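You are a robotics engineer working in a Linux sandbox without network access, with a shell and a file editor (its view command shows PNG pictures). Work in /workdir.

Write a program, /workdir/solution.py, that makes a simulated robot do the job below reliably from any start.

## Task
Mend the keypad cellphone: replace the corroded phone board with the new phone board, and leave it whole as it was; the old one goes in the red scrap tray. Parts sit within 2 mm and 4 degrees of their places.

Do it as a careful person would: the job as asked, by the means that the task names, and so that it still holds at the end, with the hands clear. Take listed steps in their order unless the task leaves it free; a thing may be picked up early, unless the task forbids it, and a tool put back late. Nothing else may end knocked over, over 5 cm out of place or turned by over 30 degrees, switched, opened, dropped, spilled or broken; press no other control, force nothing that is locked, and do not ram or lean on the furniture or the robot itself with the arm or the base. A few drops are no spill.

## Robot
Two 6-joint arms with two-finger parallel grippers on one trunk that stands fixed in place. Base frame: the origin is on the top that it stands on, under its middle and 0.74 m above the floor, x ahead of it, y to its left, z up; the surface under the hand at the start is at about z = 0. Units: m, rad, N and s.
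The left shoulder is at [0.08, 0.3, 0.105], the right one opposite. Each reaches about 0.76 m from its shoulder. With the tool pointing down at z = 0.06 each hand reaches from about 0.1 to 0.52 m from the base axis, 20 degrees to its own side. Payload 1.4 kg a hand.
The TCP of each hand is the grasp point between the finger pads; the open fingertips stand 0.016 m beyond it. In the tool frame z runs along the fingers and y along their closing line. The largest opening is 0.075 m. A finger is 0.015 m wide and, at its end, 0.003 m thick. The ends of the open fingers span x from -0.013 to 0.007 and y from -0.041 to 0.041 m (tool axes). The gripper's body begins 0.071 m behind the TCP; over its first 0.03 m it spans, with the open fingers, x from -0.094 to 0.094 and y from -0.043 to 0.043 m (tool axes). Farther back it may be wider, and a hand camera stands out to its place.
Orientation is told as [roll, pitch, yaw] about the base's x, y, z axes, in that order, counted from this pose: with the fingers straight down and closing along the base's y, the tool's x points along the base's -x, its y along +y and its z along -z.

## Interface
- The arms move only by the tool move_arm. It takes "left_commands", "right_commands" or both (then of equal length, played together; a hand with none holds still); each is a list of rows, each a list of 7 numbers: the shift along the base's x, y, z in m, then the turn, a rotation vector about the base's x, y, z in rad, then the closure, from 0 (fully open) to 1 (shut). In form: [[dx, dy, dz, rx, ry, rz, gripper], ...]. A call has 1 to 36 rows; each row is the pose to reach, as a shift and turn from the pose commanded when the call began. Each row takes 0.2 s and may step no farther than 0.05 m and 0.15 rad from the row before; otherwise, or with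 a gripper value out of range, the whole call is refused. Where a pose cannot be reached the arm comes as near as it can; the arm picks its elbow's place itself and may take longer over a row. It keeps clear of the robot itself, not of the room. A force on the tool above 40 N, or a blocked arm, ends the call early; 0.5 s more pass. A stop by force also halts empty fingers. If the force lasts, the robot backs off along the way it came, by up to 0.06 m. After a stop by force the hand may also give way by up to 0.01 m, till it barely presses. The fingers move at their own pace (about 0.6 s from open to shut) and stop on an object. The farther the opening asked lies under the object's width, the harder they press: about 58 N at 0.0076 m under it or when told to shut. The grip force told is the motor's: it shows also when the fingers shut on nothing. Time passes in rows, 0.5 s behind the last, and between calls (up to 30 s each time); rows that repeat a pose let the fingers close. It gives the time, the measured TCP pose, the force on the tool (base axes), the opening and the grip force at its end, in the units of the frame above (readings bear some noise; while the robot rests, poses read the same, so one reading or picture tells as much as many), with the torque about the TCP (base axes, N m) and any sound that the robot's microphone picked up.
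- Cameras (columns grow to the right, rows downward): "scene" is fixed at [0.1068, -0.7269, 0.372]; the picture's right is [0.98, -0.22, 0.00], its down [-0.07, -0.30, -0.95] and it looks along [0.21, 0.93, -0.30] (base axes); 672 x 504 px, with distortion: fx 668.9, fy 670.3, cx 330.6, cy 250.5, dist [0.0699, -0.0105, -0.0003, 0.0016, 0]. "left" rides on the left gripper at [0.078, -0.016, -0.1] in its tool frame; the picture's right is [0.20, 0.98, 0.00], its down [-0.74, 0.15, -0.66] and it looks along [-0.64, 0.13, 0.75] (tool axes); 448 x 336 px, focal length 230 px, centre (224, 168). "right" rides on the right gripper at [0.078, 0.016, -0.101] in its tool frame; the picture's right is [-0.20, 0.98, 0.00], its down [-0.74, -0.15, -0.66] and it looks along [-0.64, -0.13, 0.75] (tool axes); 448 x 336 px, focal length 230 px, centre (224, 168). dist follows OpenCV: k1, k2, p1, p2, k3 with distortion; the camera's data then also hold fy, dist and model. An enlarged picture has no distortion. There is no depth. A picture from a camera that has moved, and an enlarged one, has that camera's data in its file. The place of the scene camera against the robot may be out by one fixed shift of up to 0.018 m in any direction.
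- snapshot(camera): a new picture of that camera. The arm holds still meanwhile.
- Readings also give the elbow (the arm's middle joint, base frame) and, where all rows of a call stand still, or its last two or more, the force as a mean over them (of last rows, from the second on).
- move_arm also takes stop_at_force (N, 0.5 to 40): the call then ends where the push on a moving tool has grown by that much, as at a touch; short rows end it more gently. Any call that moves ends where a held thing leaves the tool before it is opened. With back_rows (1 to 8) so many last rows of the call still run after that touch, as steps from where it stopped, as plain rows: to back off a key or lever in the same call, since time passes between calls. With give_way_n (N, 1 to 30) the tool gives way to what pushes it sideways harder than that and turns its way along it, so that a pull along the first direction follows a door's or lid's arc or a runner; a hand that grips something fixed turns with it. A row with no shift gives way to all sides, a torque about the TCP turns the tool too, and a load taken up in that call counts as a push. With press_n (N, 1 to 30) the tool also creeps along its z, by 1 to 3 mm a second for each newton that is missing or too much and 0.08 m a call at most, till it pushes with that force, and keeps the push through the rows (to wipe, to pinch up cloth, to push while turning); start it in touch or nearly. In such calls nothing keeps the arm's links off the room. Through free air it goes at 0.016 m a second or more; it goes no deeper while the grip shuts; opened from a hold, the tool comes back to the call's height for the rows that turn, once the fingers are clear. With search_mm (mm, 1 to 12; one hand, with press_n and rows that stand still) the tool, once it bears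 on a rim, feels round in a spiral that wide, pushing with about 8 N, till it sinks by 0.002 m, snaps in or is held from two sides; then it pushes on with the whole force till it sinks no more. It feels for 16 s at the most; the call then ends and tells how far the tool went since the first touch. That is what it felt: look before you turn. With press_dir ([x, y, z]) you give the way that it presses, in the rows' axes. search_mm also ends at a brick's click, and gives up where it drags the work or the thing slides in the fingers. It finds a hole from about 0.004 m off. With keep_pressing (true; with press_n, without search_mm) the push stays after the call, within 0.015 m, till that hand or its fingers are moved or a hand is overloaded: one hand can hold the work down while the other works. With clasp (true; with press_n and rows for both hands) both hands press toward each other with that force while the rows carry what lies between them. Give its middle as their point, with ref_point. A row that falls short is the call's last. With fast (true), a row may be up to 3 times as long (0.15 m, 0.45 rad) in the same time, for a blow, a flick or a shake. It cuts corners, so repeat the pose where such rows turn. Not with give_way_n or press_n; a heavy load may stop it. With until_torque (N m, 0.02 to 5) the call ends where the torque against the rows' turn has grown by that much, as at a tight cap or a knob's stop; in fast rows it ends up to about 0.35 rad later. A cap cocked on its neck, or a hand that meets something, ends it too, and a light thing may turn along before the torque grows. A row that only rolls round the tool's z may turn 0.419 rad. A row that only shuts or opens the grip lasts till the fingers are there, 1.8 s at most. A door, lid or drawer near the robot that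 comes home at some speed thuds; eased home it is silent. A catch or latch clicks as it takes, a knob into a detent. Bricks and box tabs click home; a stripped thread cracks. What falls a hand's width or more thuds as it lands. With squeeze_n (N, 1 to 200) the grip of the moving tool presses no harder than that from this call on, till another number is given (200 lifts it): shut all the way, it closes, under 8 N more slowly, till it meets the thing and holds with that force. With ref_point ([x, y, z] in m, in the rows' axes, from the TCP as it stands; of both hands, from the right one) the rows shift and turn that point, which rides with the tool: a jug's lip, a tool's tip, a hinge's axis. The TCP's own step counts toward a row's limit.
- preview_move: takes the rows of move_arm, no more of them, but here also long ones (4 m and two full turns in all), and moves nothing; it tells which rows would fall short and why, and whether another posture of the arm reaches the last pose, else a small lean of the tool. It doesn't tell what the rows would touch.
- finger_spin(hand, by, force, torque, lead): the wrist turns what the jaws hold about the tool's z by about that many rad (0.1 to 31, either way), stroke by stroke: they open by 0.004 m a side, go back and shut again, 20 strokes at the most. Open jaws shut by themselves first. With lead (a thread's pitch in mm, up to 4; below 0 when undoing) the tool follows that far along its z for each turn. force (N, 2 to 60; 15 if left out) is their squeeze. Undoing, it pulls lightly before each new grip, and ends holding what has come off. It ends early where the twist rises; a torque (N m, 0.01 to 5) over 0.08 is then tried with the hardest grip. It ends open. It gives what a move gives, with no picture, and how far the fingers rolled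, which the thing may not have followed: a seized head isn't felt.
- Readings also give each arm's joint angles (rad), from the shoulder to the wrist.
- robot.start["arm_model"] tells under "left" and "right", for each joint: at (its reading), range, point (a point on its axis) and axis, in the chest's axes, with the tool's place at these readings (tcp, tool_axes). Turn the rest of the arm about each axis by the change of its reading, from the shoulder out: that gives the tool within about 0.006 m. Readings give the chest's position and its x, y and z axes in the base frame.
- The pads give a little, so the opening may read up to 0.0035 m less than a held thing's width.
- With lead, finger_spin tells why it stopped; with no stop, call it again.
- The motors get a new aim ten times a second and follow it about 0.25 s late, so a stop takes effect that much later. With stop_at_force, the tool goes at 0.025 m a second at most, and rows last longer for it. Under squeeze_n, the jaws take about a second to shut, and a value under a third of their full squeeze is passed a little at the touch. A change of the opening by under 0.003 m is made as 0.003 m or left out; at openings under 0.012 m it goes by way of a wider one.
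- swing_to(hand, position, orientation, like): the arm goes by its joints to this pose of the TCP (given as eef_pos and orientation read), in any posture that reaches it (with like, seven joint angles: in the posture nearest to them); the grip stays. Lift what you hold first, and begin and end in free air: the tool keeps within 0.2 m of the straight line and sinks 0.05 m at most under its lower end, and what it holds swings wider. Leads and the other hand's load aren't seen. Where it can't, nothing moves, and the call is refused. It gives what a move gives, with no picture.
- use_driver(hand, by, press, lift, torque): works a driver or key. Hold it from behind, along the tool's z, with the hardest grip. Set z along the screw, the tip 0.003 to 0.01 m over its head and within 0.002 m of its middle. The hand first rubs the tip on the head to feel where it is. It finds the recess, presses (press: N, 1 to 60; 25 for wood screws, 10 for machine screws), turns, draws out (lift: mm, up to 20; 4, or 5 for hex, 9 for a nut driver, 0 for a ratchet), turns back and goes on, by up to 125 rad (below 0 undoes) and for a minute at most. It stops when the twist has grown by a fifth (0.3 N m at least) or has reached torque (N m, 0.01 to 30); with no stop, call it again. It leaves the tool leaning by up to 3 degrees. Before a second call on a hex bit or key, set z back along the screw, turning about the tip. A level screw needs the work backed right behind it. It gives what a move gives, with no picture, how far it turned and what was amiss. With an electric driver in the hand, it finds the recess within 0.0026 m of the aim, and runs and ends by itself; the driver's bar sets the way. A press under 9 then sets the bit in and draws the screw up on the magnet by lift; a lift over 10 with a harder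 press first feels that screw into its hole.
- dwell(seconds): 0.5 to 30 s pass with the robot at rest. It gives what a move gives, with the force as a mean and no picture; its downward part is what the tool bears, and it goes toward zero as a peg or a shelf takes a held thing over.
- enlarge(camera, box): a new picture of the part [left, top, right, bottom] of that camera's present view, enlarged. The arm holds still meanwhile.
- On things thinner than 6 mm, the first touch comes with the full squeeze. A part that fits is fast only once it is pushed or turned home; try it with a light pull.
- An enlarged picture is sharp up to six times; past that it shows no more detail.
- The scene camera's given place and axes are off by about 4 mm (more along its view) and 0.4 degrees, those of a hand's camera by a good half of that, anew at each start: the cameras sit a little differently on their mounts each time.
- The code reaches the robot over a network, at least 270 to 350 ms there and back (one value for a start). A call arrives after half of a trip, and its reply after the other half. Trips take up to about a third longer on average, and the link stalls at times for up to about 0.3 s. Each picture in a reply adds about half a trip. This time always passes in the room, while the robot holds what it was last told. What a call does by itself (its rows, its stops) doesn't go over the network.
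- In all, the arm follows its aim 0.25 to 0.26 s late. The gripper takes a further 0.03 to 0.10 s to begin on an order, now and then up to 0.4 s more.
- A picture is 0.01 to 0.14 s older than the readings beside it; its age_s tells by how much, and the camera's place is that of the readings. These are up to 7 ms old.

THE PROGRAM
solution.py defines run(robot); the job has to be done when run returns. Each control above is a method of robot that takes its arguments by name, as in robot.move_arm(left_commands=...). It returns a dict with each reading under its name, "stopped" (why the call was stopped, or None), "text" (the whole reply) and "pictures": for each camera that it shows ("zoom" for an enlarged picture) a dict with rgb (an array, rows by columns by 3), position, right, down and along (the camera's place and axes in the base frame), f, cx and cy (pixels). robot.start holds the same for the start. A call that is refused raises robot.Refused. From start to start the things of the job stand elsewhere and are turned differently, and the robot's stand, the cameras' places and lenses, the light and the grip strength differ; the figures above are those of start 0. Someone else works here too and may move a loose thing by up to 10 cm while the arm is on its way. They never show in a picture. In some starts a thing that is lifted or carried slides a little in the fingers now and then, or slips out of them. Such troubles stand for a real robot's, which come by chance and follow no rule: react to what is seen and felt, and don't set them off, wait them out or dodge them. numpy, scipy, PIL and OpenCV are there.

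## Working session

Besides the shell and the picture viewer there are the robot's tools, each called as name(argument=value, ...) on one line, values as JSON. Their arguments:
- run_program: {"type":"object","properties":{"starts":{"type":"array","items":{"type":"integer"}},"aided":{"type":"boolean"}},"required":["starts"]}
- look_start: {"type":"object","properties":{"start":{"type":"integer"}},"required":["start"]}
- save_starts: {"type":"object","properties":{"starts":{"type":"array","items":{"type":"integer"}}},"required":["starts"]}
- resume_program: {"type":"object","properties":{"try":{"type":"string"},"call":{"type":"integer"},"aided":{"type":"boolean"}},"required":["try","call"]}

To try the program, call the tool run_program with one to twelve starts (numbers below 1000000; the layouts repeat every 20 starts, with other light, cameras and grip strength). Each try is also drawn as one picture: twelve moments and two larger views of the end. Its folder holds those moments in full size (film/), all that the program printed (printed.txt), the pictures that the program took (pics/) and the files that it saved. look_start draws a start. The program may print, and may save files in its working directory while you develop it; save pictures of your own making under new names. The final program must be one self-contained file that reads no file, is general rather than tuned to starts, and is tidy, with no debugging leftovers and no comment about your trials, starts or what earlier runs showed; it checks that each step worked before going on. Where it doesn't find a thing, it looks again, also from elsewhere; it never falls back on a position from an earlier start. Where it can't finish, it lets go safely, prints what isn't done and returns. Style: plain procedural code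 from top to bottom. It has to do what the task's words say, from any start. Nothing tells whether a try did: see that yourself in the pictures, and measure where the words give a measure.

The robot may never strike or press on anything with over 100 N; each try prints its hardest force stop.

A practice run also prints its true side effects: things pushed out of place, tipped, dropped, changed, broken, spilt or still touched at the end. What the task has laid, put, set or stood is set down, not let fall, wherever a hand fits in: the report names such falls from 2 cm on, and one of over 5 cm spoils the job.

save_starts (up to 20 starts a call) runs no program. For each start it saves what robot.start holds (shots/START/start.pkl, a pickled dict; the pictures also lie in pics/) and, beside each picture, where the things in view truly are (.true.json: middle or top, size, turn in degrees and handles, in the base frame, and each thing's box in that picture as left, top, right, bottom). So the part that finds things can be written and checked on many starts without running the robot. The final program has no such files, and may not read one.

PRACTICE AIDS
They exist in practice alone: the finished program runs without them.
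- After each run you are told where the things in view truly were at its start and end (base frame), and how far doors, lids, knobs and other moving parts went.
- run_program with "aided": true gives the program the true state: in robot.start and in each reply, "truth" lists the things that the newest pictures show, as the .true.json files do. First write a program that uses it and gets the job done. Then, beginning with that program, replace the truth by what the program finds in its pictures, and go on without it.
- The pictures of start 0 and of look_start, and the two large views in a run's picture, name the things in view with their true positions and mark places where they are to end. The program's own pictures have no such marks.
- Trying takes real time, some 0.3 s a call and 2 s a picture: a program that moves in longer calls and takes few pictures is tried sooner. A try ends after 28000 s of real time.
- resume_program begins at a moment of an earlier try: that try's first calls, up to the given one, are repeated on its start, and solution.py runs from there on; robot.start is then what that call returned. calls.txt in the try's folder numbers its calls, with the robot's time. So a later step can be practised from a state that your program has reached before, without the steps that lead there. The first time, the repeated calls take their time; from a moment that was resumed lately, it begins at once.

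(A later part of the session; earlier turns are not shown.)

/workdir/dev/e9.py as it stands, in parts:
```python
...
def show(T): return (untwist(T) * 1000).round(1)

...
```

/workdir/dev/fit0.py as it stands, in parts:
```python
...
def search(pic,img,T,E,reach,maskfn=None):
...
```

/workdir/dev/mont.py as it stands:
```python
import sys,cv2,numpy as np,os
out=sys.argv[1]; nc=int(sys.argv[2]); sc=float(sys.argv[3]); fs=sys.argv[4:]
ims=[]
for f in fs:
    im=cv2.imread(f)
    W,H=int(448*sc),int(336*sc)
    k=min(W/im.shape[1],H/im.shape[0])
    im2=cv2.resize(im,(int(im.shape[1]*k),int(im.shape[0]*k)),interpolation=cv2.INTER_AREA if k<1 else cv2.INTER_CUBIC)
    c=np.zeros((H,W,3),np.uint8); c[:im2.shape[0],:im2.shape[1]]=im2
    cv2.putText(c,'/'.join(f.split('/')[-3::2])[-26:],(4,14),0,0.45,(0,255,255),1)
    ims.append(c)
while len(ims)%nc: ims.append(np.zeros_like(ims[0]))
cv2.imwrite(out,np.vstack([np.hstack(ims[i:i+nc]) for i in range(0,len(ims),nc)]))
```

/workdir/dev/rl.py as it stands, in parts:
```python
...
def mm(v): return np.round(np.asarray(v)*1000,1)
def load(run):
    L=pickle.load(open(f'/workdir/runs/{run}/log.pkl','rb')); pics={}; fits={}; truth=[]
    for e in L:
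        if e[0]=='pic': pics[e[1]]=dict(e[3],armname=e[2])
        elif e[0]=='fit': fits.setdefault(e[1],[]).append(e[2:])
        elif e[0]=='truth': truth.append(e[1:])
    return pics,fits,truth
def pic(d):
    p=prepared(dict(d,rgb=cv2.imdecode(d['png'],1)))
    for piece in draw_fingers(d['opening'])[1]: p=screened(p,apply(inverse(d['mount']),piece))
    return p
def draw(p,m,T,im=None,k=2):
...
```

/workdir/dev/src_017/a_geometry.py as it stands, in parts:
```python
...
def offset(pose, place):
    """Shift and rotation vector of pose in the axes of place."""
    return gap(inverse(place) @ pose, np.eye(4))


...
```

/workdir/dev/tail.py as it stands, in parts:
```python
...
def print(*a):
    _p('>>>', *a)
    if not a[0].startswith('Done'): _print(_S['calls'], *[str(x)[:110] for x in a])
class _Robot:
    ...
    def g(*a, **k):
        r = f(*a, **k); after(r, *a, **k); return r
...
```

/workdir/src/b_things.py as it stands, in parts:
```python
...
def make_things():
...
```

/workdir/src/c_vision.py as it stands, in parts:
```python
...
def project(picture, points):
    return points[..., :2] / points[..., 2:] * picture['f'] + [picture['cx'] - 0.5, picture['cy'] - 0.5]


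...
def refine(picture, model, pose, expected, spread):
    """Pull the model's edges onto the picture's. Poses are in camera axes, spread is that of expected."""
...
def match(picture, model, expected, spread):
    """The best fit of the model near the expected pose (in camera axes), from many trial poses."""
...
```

run_program(starts=[0,4,8,10,12,15], aided=true)

```text
start 0: the program ran to its end; ended at 629 s after 369 calls; force stops 0; side effects: none; picture: runs/018_start0/film.png
truly, at the start (base frame, m): new phone board middle [0.285, 0.206, 0.007], turned 59.0 degrees; blue back cover middle [0.375, 0.03, 0.028], turned -90.0 degrees; scrap top [0.264, -0.092, 0.004], turned -95.0 degrees; red scrap tray middle [0.264, -0.092, 0.013], turned -95.0 degrees; leaflet middle [0.612, 0.045, 0.133], turned -87.0 degrees
truly, at the end (base frame, m): blue back cover middle [0.375, 0.03, 0.028], turned -90.0 degrees; corroded phone board middle [0.265, -0.099, 0.011], turned -95.0 degrees
225 Setback: the battery has slid in the fingers.

start 4: the program ran to its end; ended at 547 s after 317 calls; force stops 0; side effects: none; picture: runs/018_start4/film.png
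truly, at the start (base frame, m): new phone board middle [0.458, 0.208, 0.007], turned -72.0 degrees; blue back cover middle [0.375, 0.08, 0.028], turned -90.0 degrees; scrap top [0.281, -0.175, 0.004], turned -65.0 degrees; red scrap tray middle [0.281, -0.175, 0.013], turned -65.0 degrees; leaflet middle [0.624, 0.06, 0.133], turned -90.0 degrees
truly, at the end (base frame, m): blue back cover middle [0.375, 0.08, 0.028], turned -90.0 degrees; corroded phone board middle [0.272, -0.153, 0.011], turned -67.0 degrees; scrap top [0.281, -0.175, 0.004], turned -65.0 degrees; red scrap tray middle [0.281, -0.175, 0.013], turned -65.0 degrees

start 8: the program ran to its end; ended at 555 s after 306 calls; force stops 0; side effects: none; picture: runs/018_start8/film.png
truly, at the start (base frame, m): new phone board middle [0.385, 0.203, 0.007], turned -13.0 degrees; blue back cover middle [0.325, 0.08, 0.028], turned -90.0 degrees; scrap top [0.334, -0.162, 0.004], turned -115.0 degrees; red scrap tray middle [0.334, -0.162, 0.013], turned -115.0 degrees; leaflet middle [0.562, 0.086, 0.133], turned -90.0 degrees
truly, at the end (base frame, m): blue back cover middle [0.325, 0.08, 0.028], turned -90.0 degrees; corroded phone board middle [0.335, -0.163, 0.011], turned -115.0 degrees; scrap top [0.334, -0.162, 0.004], turned -115.0 degrees; red scrap tray middle [0.334, -0.162, 0.013], turned -115.0 degrees
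122 Setback: the corroded board is not where it was.

start 10: the program ran to its end; ended at 519 s after 274 calls; force stops 0; side effects: none; picture: runs/018_start10/film.png
truly, at the start (base frame, m): new phone board middle [0.192, 0.173, 0.007], turned 102.0 degrees; blue back cover middle [0.375, -0.02, 0.028], turned -90.0 degrees; scrap top [0.444, -0.309, 0.004], turned -97.0 degrees; red scrap tray middle [0.444, -0.309, 0.013], turned -97.0 degrees; leaflet middle [0.56, 0.076, 0.133], turned -102.0 degrees
truly, at the end (base frame, m): new phone board middle [0.365, 0.376, 0.007], turned -85.0 degrees; white battery middle [0.266, 0.039, 0.004], turned -87.0 degrees; blue back cover middle [0.357, 0.207, 0.007], turned -88.0 degrees; corroded phone board middle [0.447, -0.319, 0.011], turned -96.0 degrees; scrap top [0.444, -0.309, 0.004], turned -97.0 degrees; red scrap tray middle [0.444, -0.309, 0.013], turned -97.0 degrees
82 Setback: the left arm was stopped (stopped in row 7 (left hand): the held thing left the tool; the commanded p
113 Setback: the left arm was stopped (stopped in row 6 (left hand): the held thing left the tool; the commanded p
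154 Setback: the phone is not where it was.
250 Setback: the seat of the new board is not seen well.
252 Setback: the seat of the new board is not seen well.
254 Setback: the seat of the new board is not seen well.
256 Setback: the seat of the new board is not seen well.
258 Setback: the seat of the new board is not seen well.
260 Setback: the seat of the new board is not seen well.
262 Setback: the seat of the new board is not seen well.
264 Setback: the seat of the new board is not seen well.
274 Not done: put the new board in; put the battery in; put the cover on; press the cover home

start 12: the program ran to its end; ended at 657 s after 355 calls; force stops 0; side effects: none; picture: runs/018_start12/film.png
truly, at the start (base frame, m): new phone board middle [0.177, 0.367, 0.007], turned -109.0 degrees; blue back cover middle [0.275, 0.13, 0.028], turned -90.0 degrees; red scrap tray middle [0.258, -0.156, 0.013], turned -68.0 degrees; leaflet middle [0.513, 0.053, 0.133], turned -89.0 degrees
truly, at the end (base frame, m): blue back cover middle [0.275, 0.13, 0.028], turned -90.0 degrees; corroded phone board middle [0.246, -0.156, 0.011], turned 112.0 degrees; scrap top [0.258, -0.156, 0.004], turned -68.0 degrees; red scrap tray middle [0.258, -0.156, 0.013], turned -68.0 degrees
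127 Setback: the scrap tray is not where it was.

start 15: the program ran to its end; ended at 597 s after 339 calls; force stops 0; side effects: none; picture: runs/018_start15/film.png
truly, at the start (base frame, m): new phone board middle [0.502, 0.358, 0.007], turned 25.0 degrees; blue back cover middle [0.375, 0.08, 0.028], turned -90.0 degrees; scrap top [0.362, -0.196, 0.004], turned -126.0 degrees; red scrap tray middle [0.362, -0.196, 0.013], turned -126.0 degrees; leaflet middle [0.582, -0.051, 0.133], turned -91.0 degrees
truly, at the end (base frame, m): blue back cover middle [0.375, 0.08, 0.028], turned -90.0 degrees; corroded phone board middle [0.359, -0.199, 0.011], turned -126.0 degrees; scrap top [0.362, -0.196, 0.004], turned -126.0 degrees; red scrap tray middle [0.362, -0.196, 0.013], turned -126.0 degrees
118 Setback: the corroded board is not where it was.
```

```bash
cd /workdir; cat > dev/show.py <<'E'
"""dev log merged with the truth: show.py run [from to] [-q]"""
import sys,pickle,re
run=sys.argv[1]; a=[x for x in sys.argv[2:] if x!='-q']; lo,hi=(int(a[0]),int(a[1])) if a else (0,10**6); quiet='-q' in sys.argv
L=pickle.load(open(f'/workdir/runs/{run}/log.pkl','rb')); out=[]
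for e in L:
    if e[0]=='truth' and e[2]['name']!='leaflet':
        x=e[2]; out.append((e[1],0,f"[{e[1]}]      TRUE {x['name']} {[round(1000*v) for v in x['centre']]} {x['yaw']} tilt {x['tilt']}"))
for l in open(f'/workdir/runs/{run}/dev.txt'):
    out.append((int(re.match(r'\[(\d+)',l)[1]),1,l.rstrip()[:190]))
for n,_,l in sorted(out,key=lambda o:o[:2]):
    if lo<=n<=hi and not(quiet and not re.search('>>>|SEATING|NUDGED|heard|let go|cpu',l)): print(l)
E
python dev/show.py 018_start10 60 256
```

```text
[65 132s]     fit873 share 0.92 n 302 score 174 d [ 0.4  2.4  0.2 -4.7  3.2  0.6]
[65 132s]   look left battery [370.7 -50.5  24.1] -92.5 skew [-27.3  87.  -10.4]
[73 144s]     fit873 share 0.90 n 273 score 152 d [ 1.7 -1.3  0.1 -2.3  6.  -2.5]
[73 144s]   look left battery [369.4 -52.4  24.1] -92.6 skew [-29.9  81.1 -10.5]
[78 153s]     force [-8.1 10.  -2.6] at [369.2 -46.4  46. ] lead [-0.3 -0.3 -1.8 15.2  9.8 -1.3]
[80 155s]     force [-8.  12.5 -4.1] at [370.2 -48.3  65.5] lead [-1.3  1.6 -7.4 28.9 20.4  1.5]
[80 155s] PICKED left battery  [-0.3  0.  -0.4  0.  20.1  0. ] 0.0333
[80 155s]   free spot [260.  20.] -90
[81 158s] !! stopped in row 7 (left hand): the held thing left the tool; the commanded pose is now the measured one []
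[82 160s] >>> Setback: the left arm was stopped (stopped in row 7 (left hand): the held thing left the tool; the commanded pose is now the measured one).
[82 160s]   let go battery [292.7   0.6  41.7] F [-0.6  2.5 -2.4]
[86]      TRUE white battery [316, 7, 4] -97.0 tilt 0
[86]      TRUE corroded phone board [374, -20, 25] -90.0 tilt 0
[86 165s]     spot battery share 1.00 score 115 at [312.3 -11.9  -5.9] -100 tilt 0.05
[86 165s]   look left battery [314.7  -8.1   0. ] -100.1 skew [18.  96.  -3.7]
[90 172s]     fit318 share 0.94 n 165 score 95 d [ 2.4 -2.2  3.3 18.8 27.  11.8]
[90 172s]   look left battery [311.2 -10.9   0. ] -99.4 skew [-14.8  92.9  -7.3]
[98 184s]     fit318 share 0.91 n 160 score 93 d [ 0.6 -0.2  0.   0.7  2.8  0.6]
[98 184s]   look left battery [310.9 -11.5   0. ] -99.3 skew [-17.3  91.5  -7.4]
[110 203s] PICKED left battery  [ 2.   0.  -3.6  0.  -0.2  0. ] 0.0333
[110 203s]   free spot [260.  20.] -90
[112 207s] !! stopped in row 6 (left hand): the held thing left the tool; the commanded pose is now the measured one []
[113 208s] >>> Setback: the left arm was stopped (stopped in row 6 (left hand): the held thing left the tool; the commanded pose is now the measured one).
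[113 208s]   let go battery [259.6  22.6  45.7] F [-1.5  2.6 -1.8]
[117]      TRUE white battery [265, 45, 4] -101.0 tilt 0
[117 213s]     spot battery share 1.00 score 115 at [261.8  28.7  -3.4] -104 tilt 0.03
[117 213s]   look left battery [262.7  31.3   0. ] -104.0 skew [  8.2 106.6  -3.5]
[125 226s]     fit318 share 0.94 n 165 score 94 d [ 2.5 -2.2  4.3  3.6 37.2  3. ]
[125 226s]   look left battery [259.6  28.2   0. ] -103.7 skew [-23.1  86.2  -8. ]
[131 235s]     fit318 share 0.86 n 152 score 81 d [ 1.6 -0.3 -0.4  0.4 -1.3 -1. ]
[131 235s]   look left battery [258.9  26.8  -0. ] -103.8 skew [-22.3  87.3  -7.5]
[139 248s] PICKED left battery  [0.2 0.  0.9 0.  8.2 0. ] 0.0333
[139 248s]   free spot [260.  20.] -90
[141]      TRUE white battery [262, 37, 49] -88.0 tilt 0
[141 250s]     fit318 share 0.94 n 112 score 67 d [-0.8 -0.1 -0.1  3.2  2.8 -4.1]
[141 250s]   in hand [-0.6 -0.1  0.8  1.9 10.3 -3.6] w 0.0333
[145 259s]   let go battery [260.1  20.4  -0.6] F [ 3.  -3.6  8.3]
[149]      TRUE white battery [266, 39, 4] -87.0 tilt 0
[149 265s]     spot battery share 1.00 score 119 at [261.7  22.9  -1.2] -90 tilt 0.017
[149 265s]   look left battery [262.7  24.1   0. ] -89.9 skew [-5.3 90.7 -6.1]
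[149 265s] >>> Done: take the battery out
[154 281s]     no spot phone
[154 281s] >>> Setback: the phone is not where it was.
[156 286s]     no spot phone
[159 292s]     no spot phone
[163 304s]     no spot phone
[166 310s]     no spot phone
[171 323s]     spot phone share 0.87 score 83 at [366.2 -28.4  -3.6] -93 tilt 0.025
[176 336s]     spot phone share 0.90 score 194 at [372.8  -3.7   2.1] -90 tilt 0.066
[176 336s]   look right corroded board [368.6  -7.6  18. ] -90.0 skew [ 0.  65.9 -1.5]
[179 341s]     fit873 share 0.89 n 234 score 129 d [-1.7 -1.   3.6  8.4 -4.8 -1.9]
[179 341s]   look right corroded board [367.1  -5.7  18. ] -90.1 skew [ 9.4 68.2 -4.9]
[182 346s]     fit873 share 0.86 n 222 score 126 d [-0.6 -0.3 -0.4  0.9 -4.5 -0.4]
[182 346s]   look right corroded board [366.8  -4.9  18. ] -90.1 skew [13.1 65.5 -4.4]
[190 359s] PICKED right corroded board flipped [  0.5  -0.   -0.    0.  -17.8   0. ] 0.0371
[192]      TRUE corroded phone board [457, -313, 52] -96.0 tilt 2
[192 362s]     fit852 share 0.93 n 259 score 136 d [-0.3 -0.2 -1.5 -3.1 35.4 -4.9]
[192 362s]   in hand [  0.4  -0.2  -0.6  -0.3 -10.1  -4.4] w 0.0371
[192 362s]     spot scrap tray share 1.00 score 59 at [ 449.8 -313.6  -20.2] -97 tilt 0.021
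[194]      TRUE corroded phone board [444, -315, 47] -96.0 tilt 2
[194 365s]     fit852 share 0.92 n 265 score 133 d [-0.3 -0.2 -1.3  2.5 37.2 -5.6]
[194 365s]   in hand [ 0.3 -0.2 -1.4  2.6 19.4 -5.5] w 0.0371
[197 372s]   let go corroded board [ 447.8 -316.2    2.9] F [-2.2 -0.6  2.9]
[201]      TRUE corroded phone board [447, -319, 11] -96.0 tilt 0
[201 379s]     spot corroded board share 0.89 score 197 at [ 448.  -318.5    4.6] -97 tilt 0.011
[201 379s]   look right corroded board [ 448.1 -317.6    4. ] -97.1 skew [23.7 63.9 -4.8]
[201 379s] >>> Done: put the corroded board in the scrap tray
[206 393s]     spot new board share 0.92 score 205 at [192.3 161.4  -0.9] 99 tilt 0.026
[206 393s]   look left new board [191.4 159.3  -0. ] 99.1 skew [-28.7  80.4  -5. ]
[214 406s]     fit852 share 0.93 n 317 score 188 d [-1.   0.9  0.3 -0.5 -2.2  6.4]
[214 406s]   look left new board [190.7 158.1   0. ] 99.5 skew [-30.2  78.7  -5.3]
[216 410s]     fit852 share 0.91 n 310 score 181 d [-1.3  1.  -0.3 -0.5  1.  -4.6]
[216 410s]   look left new board [189.9 156.7   0. ] 99.2 skew [-30.2  79.9  -5. ]
[223 421s] PICKED left new board flipped [-0.1  0.  -0.2  0.   8.9  0. ] 0.0371
[223 421s]   free spot [360. 380.] -90
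[226]      TRUE new phone board [363, 371, 56] -88.0 tilt 1
[226 429s]     fit852 share 0.95 n 273 score 150 d [ 0.8 -0.1 -0.2 -1.3  5.7 -4.2]
[226 429s]   in hand [ 0.7 -0.1 -0.4 -0.6 10.2 -3.5] w 0.0371
[229 436s]   let go new board [359.  379.7  -5.2] F [-0.6 -0.6  3.4]
[233]      TRUE new phone board [364, 371, 7] -87.0 tilt 0
[233 442s]     spot new board share 0.93 score 223 at [359.  379.5  -4.5] -90 tilt 0.034
[233 442s]   look left new board [361.5 377.6   0. ] -90.1 skew [-57.5  60.   -0.7]
[236 452s]     spot new board share 0.82 score 195 at [366.2 377.1   7.4] -90 tilt 0.025
[236 452s]   look left new board [364.2 377.7   0. ] -90.0 skew [-41.2  79.3  -7.6]
[239 457s]     fit852 share 0.94 n 409 score 235 d [ 2.7  0.8 -0.6  2.1 -4.8 -3.3]
[239 457s]   look left new board [364.9 375.2  -0. ] -90.2 skew [-36.1  79.6  -6.9]
[242 462s]     fit852 share 0.94 n 403 score 220 d [-0.3 -0.1 -0.3 -1.4  0.2  2.1]
[242 462s]   look left new board [364.8 375.5   0. ] -90.1 skew [-36.7  78.4  -6.5]
[247 471s] PICKED left new board  [-0.4  0.  -1.3  0.   5.8  0. ] 0.0371
[250]      TRUE new phone board [371, 10, 58] -88.0 tilt 0
[250 477s]     fit852 share 0.92 n 283 score 161 d [ 0.1 -0.1  0.1 -0.8  3.7  1.6]
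[250 477s]   in hand [-0.2 -0.1 -1.2 -0.2  8.5  1.3] w 0.0371
[250 477s]     fit873 share 0.21 n 22 score -20 d [  5.7   0.1   0.4   0.9   0.8 -13.5]
[250 477s] >>> Setback: the seat of the new board is not seen well.
[252 479s]     fit852 share 0.92 n 286 score 161 d [ 0.2 -0.1  0.1 -0.6  3.4  1.5]
[252 479s]   in hand [-0.2 -0.1 -1.2 -0.1  8.3  1.2] w 0.0371
[252 479s]     fit873 share 0.23 n 30 score -21 d [-1.4  2.3 -0.3 -0.1 -0.3 -4.4]
[252 479s] >>> Setback: the seat of the new board is not seen well.
[254]      TRUE new phone board [371, 9, 57] -88.0 tilt 0
[254 482s]     fit852 share 0.92 n 281 score 161 d [ 0.2 -0.1  0.1 -0.6  3.7  1.2]
[254 482s]   in hand [-0.2 -0.1 -1.2 -0.1  8.5  1. ] w 0.0371
[254 482s]     fit873 share 0.23 n 29 score -21 d [-1.5  2.4  0.1  0.   0.1 -4.8]
[254 482s] >>> Setback: the seat of the new board is not seen well.
[256 484s]     fit852 share 0.90 n 275 score 157 d [ 0.2 -0.1 -0.   0.1  3.7  1.4]
[256 484s]   in hand [-0.2 -0.1 -1.3  0.2  8.7  1.1] w 0.0371
[256 484s]     fit873 share 0.21 n 23 score -19 d [  5.5  -0.5   0.5   1.1   0.9 -16.2]
[256 484s] >>> Setback: the seat of the new board is not seen well.
```

```bash
cd /workdir && for s in 0 4 8 12 15; do echo == $s; python dev/show.py 018_start$s -q | grep -v "Done\|let go"; done
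```

```text
== 0
[48 101s] !! None ['heard: pop']
[183 330s] SEATING new board [ 0.  -0.6  1.  -4.7  2.4 -1.8]
[225 398s] >>> Setback: the battery has slid in the fingers.
[301 517s] SEATING battery [-0.1  0.2 -0.1 -2.   4.5  9.9]
[351 595s] SEATING cover [ 0.2 -0.   1.1 -6.6  1.2 -2.5]
[365 616s] !! None ['heard: snap']
[369 628s] cpu 42 real 483
== 4
[44 96s] !! None ['heard: pop']
[201 366s] SEATING new board [  0.2  -0.2   0.6 -10.7   1.4   3.1]
[245 433s] SEATING battery [-0.2 -0.1 -0.3 -3.   3.3 -3.1]
[299 514s] SEATING cover [ 0.1 -0.   1.3 -8.4  2.4 -1.7]
[313 535s] !! None ['heard: snap']
[317 547s] cpu 39 real 410
== 8
[41 94s] !! None ['heard: pop']
[122 243s] >>> Setback: the corroded board is not where it was.
[200 382s] SEATING new board [  0.    0.    0.6 -15.3   0.5   1.6]
[248 456s] SEATING battery [-0.2  0.2 -0.3 -2.8  0.9  0.4]
[291 525s] SEATING cover [  0.2   0.1   1.2 -11.1  -0.1  -1.1]
[302 543s] !! None ['heard: snap']
[306 555s] cpu 42 real 406
== 12
[45 101s] !! None ['heard: pop']
[127 255s] >>> Setback: the scrap tray is not where it was.
[243 474s] SEATING new board [  1.    0.3   2.8 -21.7 -36.2   3.8]
[254 493s] NUDGED
[256 495s] SEATING new board [ -1.6  -0.3   1.4 -18.4   0.1   7.2]
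[300 565s] SEATING battery [ 0.1  0.  -0.2 -9.2  0.3  4.3]
[341 628s] SEATING cover [ -0.   -0.1   1.1 -15.6   1.8   0.4]
[351 645s] !! None ['heard: snap']
[355 656s] cpu 50 real 491
== 15
[44 96s] !! None ['heard: pop']
[118 232s] >>> Setback: the corroded board is not where it was.
[210 392s] SEATING new board [  0.7   0.6   2.3  -4.8 -32.9   0.3]
[219 408s] NUDGED
[221 410s] SEATING new board [ -1.1   0.5   0.2 -17.3  -0.7  -1.4]
[277 496s] SEATING battery [-0.   0.2 -0.6  1.9  2.5  5.9]
[324 568s] SEATING cover [-0.   0.2  1.2 -8.2  0.2 -1.4]
[335 585s] !! None ['heard: snap']
[339 597s] cpu 41 real 441
```

```bash
cd /workdir && python dev/show.py 018_start8 100 135; python dev/show.py 018_start15 105 130; python dev/show.py 018_start12 115 165;  python dev/show.py 018_start0 186 240; python dev/mont.py pics/a.png 3 1.3 runs/018_start8/fit_122.jpg runs/018_start15/fit_118.jpg runs/018_start12/fit_127.jpg runs/018_start10/fit_154.jpg runs/018_start0/fit_225.jpg runs/018_start10/fit_156.jpg
```

```text
[104 202s] PICKED left corroded board  [ 0.3  0.  -0.6  0.   6.1  0. ] 0.037
[104 202s]   free spot [200. -40.] -90
[106]      TRUE corroded phone board [197, -43, 52] -89.0 tilt 1
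[106 205s]     fit852 share 0.95 n 282 score 157 d [-1.2 -0.2  0.4 -2.4 -1.  -2.5]
[106 205s]   in hand [-0.8 -0.2 -0.3 -1.   4.2 -2.2] w 0.037
[109 213s]   let go corroded board [199.7 -39.1   2.1] F [ 0.1 -1.8  6.4]
[113]      TRUE corroded phone board [198, -41, 7] -88.0 tilt 0
[113 220s]     spot corroded board share 0.84 score 207 at [199.  -38.5   3.1] -90 tilt 0.012
[113 220s]   look left corroded board [200.  -38.9   0. ] -89.9 skew [ 17.1 -17.1  -3.7]
[119 237s]     spot corroded board share 0.94 score 231 at [197.  -31.2   3.7] -88 tilt 0.038
[119 237s]   look right corroded board [194.7 -33.5  -0. ] -87.9 skew [11.9 36.  -4. ]
[122]      TRUE corroded phone board [218, -99, 7] -89.0 tilt 0
[122 243s]     fit852 share 0.04 n 15 score -96 d [ 0.   0.2  0.   1.9  0.4 -1.1]
[122 243s] >>> Setback: the corroded board is not where it was.
[126 252s]     spot corroded board share 0.90 score 168 at [216.5 -91.6   1.9] -88 tilt 0.014
[128 257s]     spot corroded board share 0.96 score 228 at [216.4 -91.5  -1.2] -89 tilt 0.007
[128 257s]   look right corroded board [216.2 -92.1   0. ] -88.7 skew [10.  43.  -2.9]
[132 264s]     fit852 share 0.97 n 339 score 190 d [-1.  -0.3  1.  -9.2  0.5  3. ]
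[132 264s]   look right corroded board [216.2 -91.1   0. ] -88.5 skew [ 2.1 38.3 -3.9]
[105 202s]   let go corroded board [238.6 -58.    1. ] F [-0.5 -1.   5.3]
[109]      TRUE corroded phone board [234, -53, 7] -84.0 tilt 0
[109 209s]     spot corroded board share 0.93 score 243 at [236.5 -57.4   1. ] -90 tilt 0.004
[109 209s]   look left corroded board [236.7 -57.6   0. ] -90.0 skew [-39.5   5.1  -4.2]
[114 225s]     spot corroded board share 0.95 score 161 at [240.2 -84.9   6.3] -86 tilt 0.112
[114 225s]   look right corroded board [244.6 -76.8   0. ] -86.6 skew [  10.3 -111.    -3.1]
[118]      TRUE corroded phone board [285, -96, 7] -84.0 tilt 0
[118 232s]     fit852 share 0.16 n 55 score -64 d [  0.    4.6   1.5  -2.6   2.8 -10.6]
[118 232s] >>> Setback: the corroded board is not where it was.
[122 242s]     spot corroded board share 0.93 score 212 at [ 290.3 -117.6   -5.9] -87 tilt 0.021
[125 250s]     spot corroded board share 0.96 score 243 at [ 292.4 -116.2    0.1] -87 tilt 0.012
[125 250s]   look right corroded board [ 291.6 -117.     0. ] -87.4 skew [  9.9 -98.7  -3.3]
[129 258s]     fit852 share 0.93 n 322 score 193 d [ -1.   -1.1   0.7  -6.1 -13.4   0.3]
[129 258s]   look right corroded board [ 290.7 -115.5    0. ] -87.4 skew [  16.  -112.    -3.6]
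[117 238s]     fit852 share 0.89 n 312 score 187 d [ 0.2 -0.8 -0.2  5.3 -1.1  3.8]
[117 238s]   look right corroded board [134.9 -27.5  -0. ] -150.9 skew [-63.4  19.3  -5.9]
[124 250s] PICKED right corroded board flipped [-0.1  0.  -0.2  0.  -5.1  0. ] 0.037
[127]      TRUE corroded phone board [273, -140, 56] -67.0 tilt 1
[127 255s]     fit852 share 0.98 n 289 score 176 d [-0.2 -0.2 -0.3 -6.4  3.8 -2.8]
[127 255s]   in hand [-0.2 -0.2 -0.4 -2.1 -3.5 -2.7] w 0.037
[127 255s]     no spot scrap tray
[127 255s] >>> Setback: the scrap tray is not where it was.
[127 255s]   free spot [160. -20.] -150
[130]      TRUE corroded phone board [166, -25, 49] -147.0 tilt 4
[130 262s]     fit852 share 0.92 n 274 score 160 d [-1.1 -0.1 -3.  -2.1 73.2  0.2]
[130 262s]   in hand [-1.2 -0.1 -3.2 -2.1 68.1  0.2] w 0.037
[132 268s]   let go corroded board [158.6 -20.7  -0.7] F [-0.5  1.1  4.5]
[136]      TRUE corroded phone board [163, -25, 7] -147.0 tilt 0
[136 274s]     spot corroded board share 0.92 score 221 at [159.  -21.8  -0.1] -150 tilt 0.006
[136 274s]   look right corroded board [158.5 -22.    0. ] -149.7 skew [-58.6  23.2  -5.9]
[138 280s]     spot scrap tray share 0.98 score 120 at [ 257.7 -155.1   -4. ] -71 tilt 0.005
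[141 287s]     spot corroded board share 0.94 score 225 at [158.4 -22.3  -0.4] -150 tilt 0.005
[141 287s]   look right corroded board [158.2 -22.    0. ] -149.5 skew [-54.4  20.3  -5.5]
[146 296s]     fit852 share 0.92 n 318 score 185 d [ 0.1 -1.3  0.4 -9.3 -7.  -2.7]
[146 296s]   look right corroded board [157.9 -21.1   0. ] -149.7 skew [-66.   20.2  -5.7]
[152 305s]     fit852 share 0.93 n 328 score 186 d [-0.3  0.1 -0.1  5.9  1.2 -2.2]
[152 305s]   look right corroded board [158.1 -20.9   0. ] -149.8 skew [-60.6  17.7  -5.6]
[158 315s] PICKED right corroded board flipped [-0.2  0.  -0.4  0.  -1.4  0. ] 0.037
[161]      TRUE corroded phone board [262, -154, 57] -68.0 tilt 1
[161 320s]     fit852 share 0.99 n 293 score 176 d [-0.3 -0.2 -0.4 -8.   5.  -2.3]
[161 320s]   in hand [-0.5 -0.2 -0.6 -2.  -0.5 -2. ] w 0.037
[161 320s]     spot scrap tray share 0.99 score 68 at [ 251.5 -152.8   -8.9] 109 tilt 0.034
[165]      TRUE corroded phone board [248, -156, 56] 113.0 tilt 1
[165 334s]     fit852 share 0.89 n 266 score 147 d [-0.1 -0.2  0.  -8.6 -0.3 -2.3]
[165 334s]   in hand [-0.3 -0.2 -0.4 -3.4 -0.6 -2.3] w 0.037
[186 337s]     spot battery share 1.00 score 110 at [245.3 321.1   1.2] -90 tilt 0.037
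[186 337s]   look left battery [245.  324.5  -0. ] -89.8 skew [34.6 83.  -3.4]
[189 343s]     fit318 share 0.95 n 168 score 99 d [ 2.3 -1.8  0.8 -7.2 21.7  0.4]
[189 343s]   look left battery [243.5 321.4   0. ] -89.7 skew [12.1 79.3 -4.3]
[192 348s]     fit318 share 0.85 n 149 score 70 d [ 1.3 -0.4 -0.4 -2.3  0.1 -4.4]
[192 348s]   look left battery [243.2 320.1   0. ] -90.0 skew [11.6 77.  -3.9]
[203 366s] PICKED left battery  [-0.6  0.   1.4  0.   4.7  0. ] 0.0334
[205]      TRUE white battery [382, 19, 51] -90.0 tilt 2
[205 370s]     fit318 share 0.99 n 115 score 65 d [ 0.4  0.1 -0.3  4.7 -5.6 -6.3]
[205 370s]   in hand [-0.4  0.1  1.4  1.6  3.7 -4. ] w 0.0334
[205 370s]     fit852 share 0.91 n 269 score 135 d [ 2.5 -6.6  1.4 -0.4  1.7 -3.2]
[205 370s]   error [-3.2  7.8 21.1  5.9 -7.4 -6.7] F [-4.3  4.  -3.2]
[208]      TRUE white battery [375, 17, 39] -90.0 tilt 2
[208 374s]     fit318 share 0.92 n 106 score 59 d [-1.6 -0.2  2.2  4.  18.6  0.3]
[208 374s]   in hand [-0.3 -0.1  1.2  2.2  2.2 -2.2] w 0.0334
[208 374s]     fit852 share 0.86 n 218 score 109 d [ 0.3 -0.2  0.1 -0.7  1.4 -1.4]
[208 374s]   error [-0.4  0.3  9.5  1.1 -1.2  2.9] F [-1.   1.5  0.5]
[218]      TRUE white battery [374, 16, 35] -90.0 tilt 1
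[218 388s]     fit318 share 0.95 n 108 score 63 d [-1.7 -0.1  2.4  3.3 16.4 -1.7]
[218 388s]   in hand [-0.3 -0.1  1.3  1.6  0.1 -1.6] w 0.0334
[218 388s]     fit852 share 0.86 n 216 score 109 d [-0.6  0.6  0.1 -0.4  0.6  1.4]
[218 388s]   error [ 0.5 -0.3  5.4 -4.5 -7.4  0.3] F [ 1.1 -1.8  0.2]
[225]      TRUE white battery [375, 16, 34] -90.0 tilt 1
[225 398s]     fit318 share 0.98 n 109 score 64 d [ -0.4  -0.2   3.7   3.4 -87.2  -7.4]
[225 398s]   in hand [ -1.   -0.2   5.1   3.4 -82.5  -7.4] w 0.0334
[225 398s]     fit852 share 0.83 n 204 score 102 d [-0.3 -0.2 -0.3 -0.7  1.5  0.1]
[225 398s]   error [ -0.2   0.1   7.5  -4.6 -82.2  -6. ] F [-4.4  4.4 -3.5]
[225 398s] >>> Setback: the battery has slid in the fingers.
[226 400s]   free spot [240.  80.] -150
[228]      TRUE white battery [250, 94, 46] -154.0 tilt 6
[228 404s]     fit318 share 1.00 n 114 score 62 d [ 0.1  0.3 -3.5  4.7 90.2  0.4]
[228 404s]   in hand [-0.6  0.1  1.6  8.4  7.7 -6.7] w 0.0334
[233 414s]   let go battery [239.   80.8   0.8] F [-1.1 -1.5  9.9]
[237]      TRUE white battery [249, 93, 4] -155.0 tilt 0
[237 421s]     spot battery share 1.00 score 117 at [241.2  79.9   1.5] -150 tilt 0.041
[237 421s]   look left battery [244.5  81.2   0. ] -150.0 skew [35.8 75.2 -4. ]
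[239 424s]     spot battery share 1.00 score 117 at [243.7  81.5  -0.6] -150 tilt 0.009
[239 424s]   look left battery [244.1  80.8   0. ] -150.0 skew [33.7 66.  -3.4]
```

View /workdir/pics/a.png

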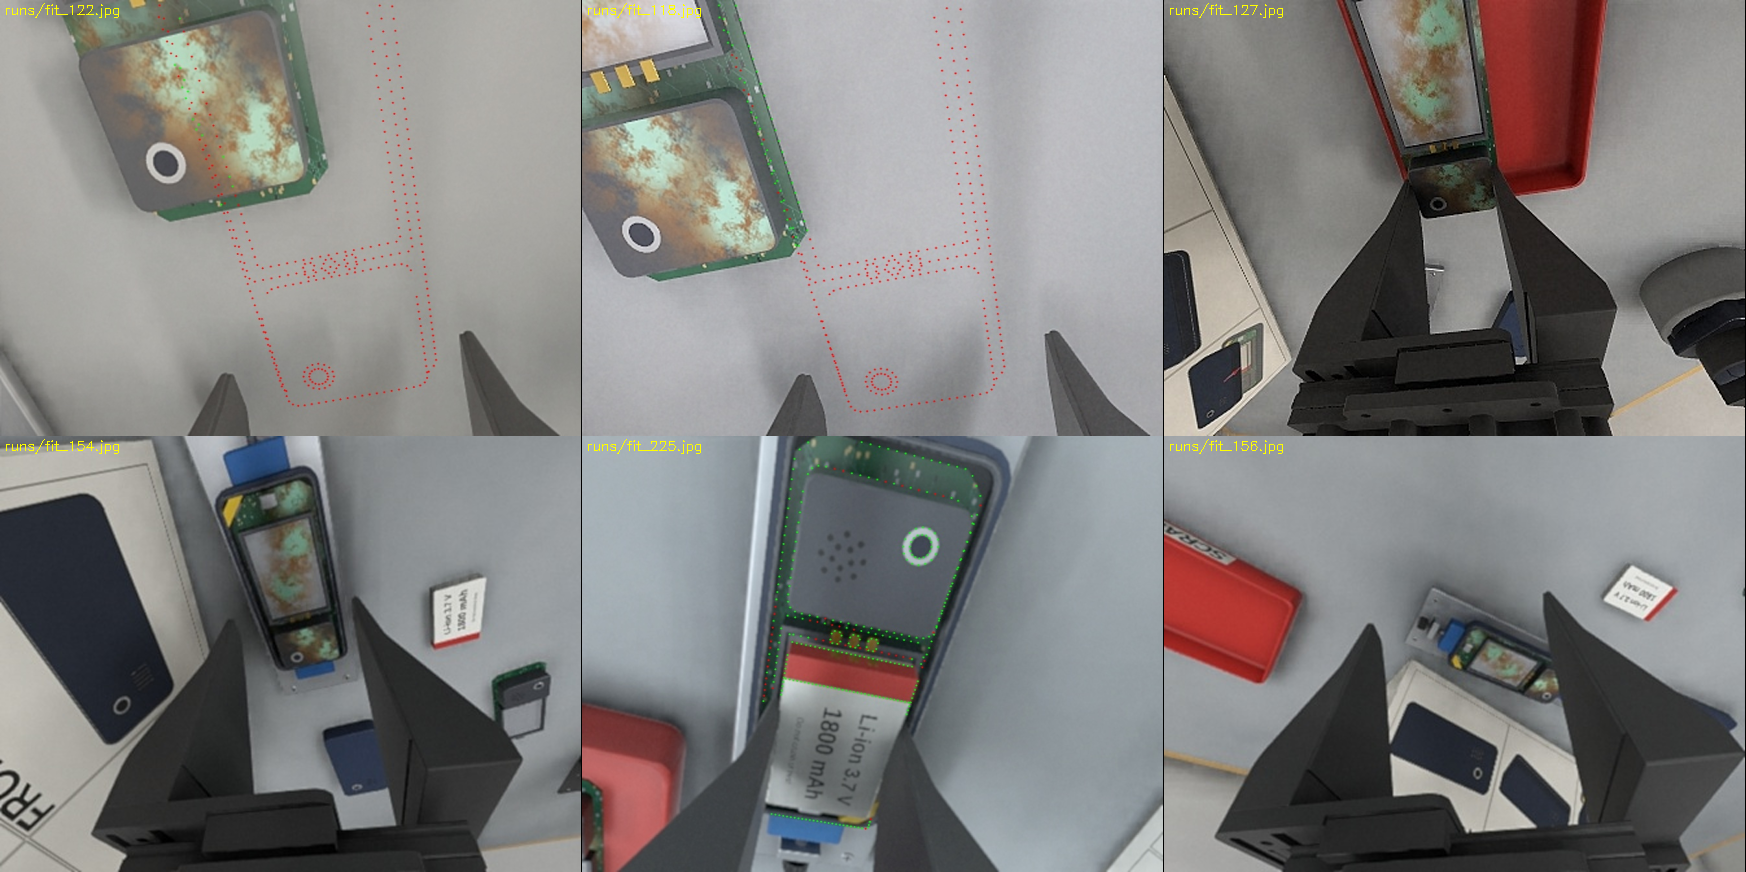

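```bash
cd /workdir && cat > dev/t17.py <<'E'
exec(open('/workdir/dev/rl.py').read())
J=make_things(); N={J[k]['name']:J[k] for k in('old','new','battery','cover')}; ims=[]
for s in (0,4,8,10,12,15):
    pics,fits,truth=load(f'018_start{s}')
    for n,d in pics.items():
        if d['part']!='battery': continue
        p=pic(d); part=N[d['part']]; T=fits[n][0][1]
        f=refine(p,part['model'],T,T,[0.002, 0.0002, 0.0004, 0.004, 0.006, 0.004]); g=fits[n][0][3]
        print(s,n,'tight %.2f %d %.0f'%(f['share'],f['count'],f['score']),mm(offset(f['pose'],T)),'loose %.2f %d %.0f'%(g['share'],g['count'],g['score']),mm(offset(g['pose'],T)))
        if (s,n) in((0,225),(0,218)) or len(ims)<0:
            for P in(f,g):
                im=draw(p,part['model'],P['pose'],k=4); c=(project(p,P['pose'][:3,3])*4).astype(int); ims.append(im[c[1]-420:c[1]+280,c[0]-300:c[0]+300])
cv2.imwrite('/workdir/pics/a.png',np.vstack([np.hstack(ims[:2]),np.hstack(ims[2:])]))
E
python dev/t17.py
```

```text
0 74 tight 0.90 106 52 [ 0.6  0.1 -0.5  0.  -2.7 -0.6] loose 0.91 107 59 [ 0.8  0.2 -0.8  1.6 -5.9  0.1]
0 205 tight 1.00 116 63 [ 0.2  0.1 -0.   1.6 -1.  -4. ] loose 0.99 115 65 [ 0.4  0.1 -0.3  4.7 -5.6 -6.3]
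0 208 tight 0.88 101 53 [ 0.3 -0.1 -0.2  2.2 -2.5 -2.2] loose 0.92 106 59 [-1.6 -0.2  2.2  4.  18.6  0.3]
0 218 tight 0.90 103 53 [ 0.3 -0.1 -0.1  1.6 -4.6 -1.6] loose 0.95 108 63 [-1.7 -0.1  2.4  3.3 16.4 -1.7]
0 225 tight 0.82 93 45 [ 0.3 -0.1 -0.   1.8 -5.8 -1.3] loose 0.98 109 64 [ -0.4  -0.2   3.7   3.4 -87.2  -7.4]
0 228 tight 0.64 72 27 [-0.3  0.1  0.4 -0.1  7.3 -1.3] loose 1.00 114 62 [ 0.1  0.3 -3.5  4.7 90.2  0.4]
0 260 tight 1.00 118 62 [ 0.2 -0.   0.   0.7 -2.9 -1.8] loose 0.91 107 63 [  0.7  -0.   -0.7   3.  -14.8  -1.9]
0 263 tight 0.89 105 59 [ 0.3 -0.1 -0.1  1.  -4.5 -0.9] loose 0.91 107 66 [  1.4  -0.1  -1.7   4.  -27.2  -0.4]
0 274 tight 0.98 114 60 [ 0.1  0.1  0.1  0.7 -2.4 -1.4] loose 0.91 105 64 [-2.3  0.   3.3  1.5 29.6 -1.2]
0 284 tight 0.86 101 50 [ 0.2 -0.1  0.1  1.3 -5.1 -0.1] loose 0.90 103 64 [ -0.2  -0.1   3.2   3.3 -85.2  -2.6]
0 293 tight 0.87 102 49 [ 0.2 -0.   0.2  1.3 -5.9  0.8] loose 0.96 109 65 [  -0.5   -0.2    4.6    1.6 -112.5   -2.4]
4 72 tight 0.85 104 52 [ 0.   0.  -0.7 -0.1  0.9 -1.3] loose 0.95 118 64 [ 0.3  0.1 -1.2 -4.3 -2.4 -5.3]
4 218 tight 0.99 119 71 [-0.5  0.2 -0.1  0.5 -0.7 -3.8] loose 0.99 119 74 [-0.3  0.2 -0.3  0.2 -4.3 -6. ]
4 223 tight 0.98 118 70 [-0.5  0.1  0.1  0.7 -0.4 -2.4] loose 0.98 118 72 [-0.5  0.2 -0.   1.3 -1.7 -4.3]
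4 232 tight 0.96 115 68 [-0.5  0.1  0.2  0.6 -2.3 -0.6] loose 0.95 112 72 [ -0.9  -0.1   3.1   2.3 -77.9  -2.1]
4 235 tight 0.92 110 62 [-0.5  0.   0.1  0.8 -2.4 -1.7] loose 0.96 112 69 [ -1.   -0.2   3.6   1.6 -90.8  -3.9]
8 77 tight 0.87 105 52 [ 0.6 -0.  -0.7  0.   0.3 -0.5] loose 0.92 112 61 [ 0.8 -0.1 -1.1 -3.8 -0.4 -3.5]
8 221 tight 0.95 116 66 [ 0.1 -0.1  0.  -0.5 -0.8 -1.3] loose 0.96 117 66 [ 0.1 -0.1  0.1 -2.7 -1.3 -3.1]
8 223 tight 0.99 119 73 [ 0.2  0.   0.  -0.4 -2.  -0.4] loose 0.99 119 74 [ 0.3  0.  -0.1 -1.9 -5.  -1.2]
8 229 tight 0.88 106 62 [ 0.2  0.   0.1 -0.4 -2.9  0.2] loose 0.95 112 70 [ -0.   -0.2   2.2   0.5 -63.3  -1.9]
8 235 tight 0.95 115 66 [ 0.2  0.   0.  -0.4 -1.9 -0.8] loose 0.96 112 67 [ -0.2  -0.3   3.3   1.5 -85.1  -0.7]
8 240 tight 0.99 120 70 [ 0.2 -0.   0.1 -0.4 -1.9  0.6] loose 1.00 121 71 [ 0.1 -0.   0.2 -0.9 -2.5  0.7]
10 141 tight 0.94 111 63 [-0.8 -0.1 -0.1  2.   2.1 -3.6] loose 0.94 112 67 [-0.8 -0.1 -0.1  3.2  2.8 -4.1]
12 72 tight 0.97 115 52 [ 0.9  0.  -0.7 -1.6  0.1 -0.1] loose 1.00 119 63 [ 1.1  0.  -1.1 -3.7 -2.2 -1. ]
12 273 tight 0.91 107 57 [-0.7 -0.2 -0.2  1.  -4.2 -0.3] loose 0.92 109 63 [  0.4  -0.2  -1.5   3.6 -23.8   1.3]
12 277 tight 0.95 110 59 [-0.8  0.   0.1  0.8 -2.2  0.5] loose 0.95 110 61 [-1.1  0.1  0.4  3.4 -0.7  3.2]
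12 288 tight 0.86 100 50 [-0.7 -0.1 -0.   0.8 -5.6 -0. ] loose 0.93 105 65 [ -1.1  -0.1   3.4   3.3 -94.   -2.9]
12 295 tight 0.86 101 51 [-0.7 -0.1 -0.1  1.2 -4.6  0.2] loose 0.95 106 65 [  -1.3   -0.2    4.     2.6 -108.7   -2.5]
15 75 tight 0.92 109 55 [ 1.1  0.  -0.7  0.2  2.1 -0.9] loose 0.93 110 64 [ 1.2  0.1 -0.9  1.3  1.  -0.7]
15 246 tight 1.00 117 72 [-0.  -0.   0.1 -0.1 -0.6 -1.2] loose 0.99 116 72 [-0.1 -0.1  0.3 -1.2 -0.2 -2.8]
15 250 tight 0.98 115 75 [-0.   0.1  0.1  0.5 -0.6  0.3] loose 0.99 116 75 [-0.1  0.1  0.2  2.2 -0.1  1.2]
15 261 tight 0.94 108 67 [-0.   0.   0.2  0.2 -2.1 -0.1] loose 0.97 111 70 [ -0.3  -0.1   2.8  -0.9 -73.9  -1.5]
15 268 tight 0.98 115 72 [ 0.   0.1  0.2  0.2 -1.7  0.3] loose 0.98 114 72 [ 0.   0.1  0.2  1.  -2.4  0.8]
```

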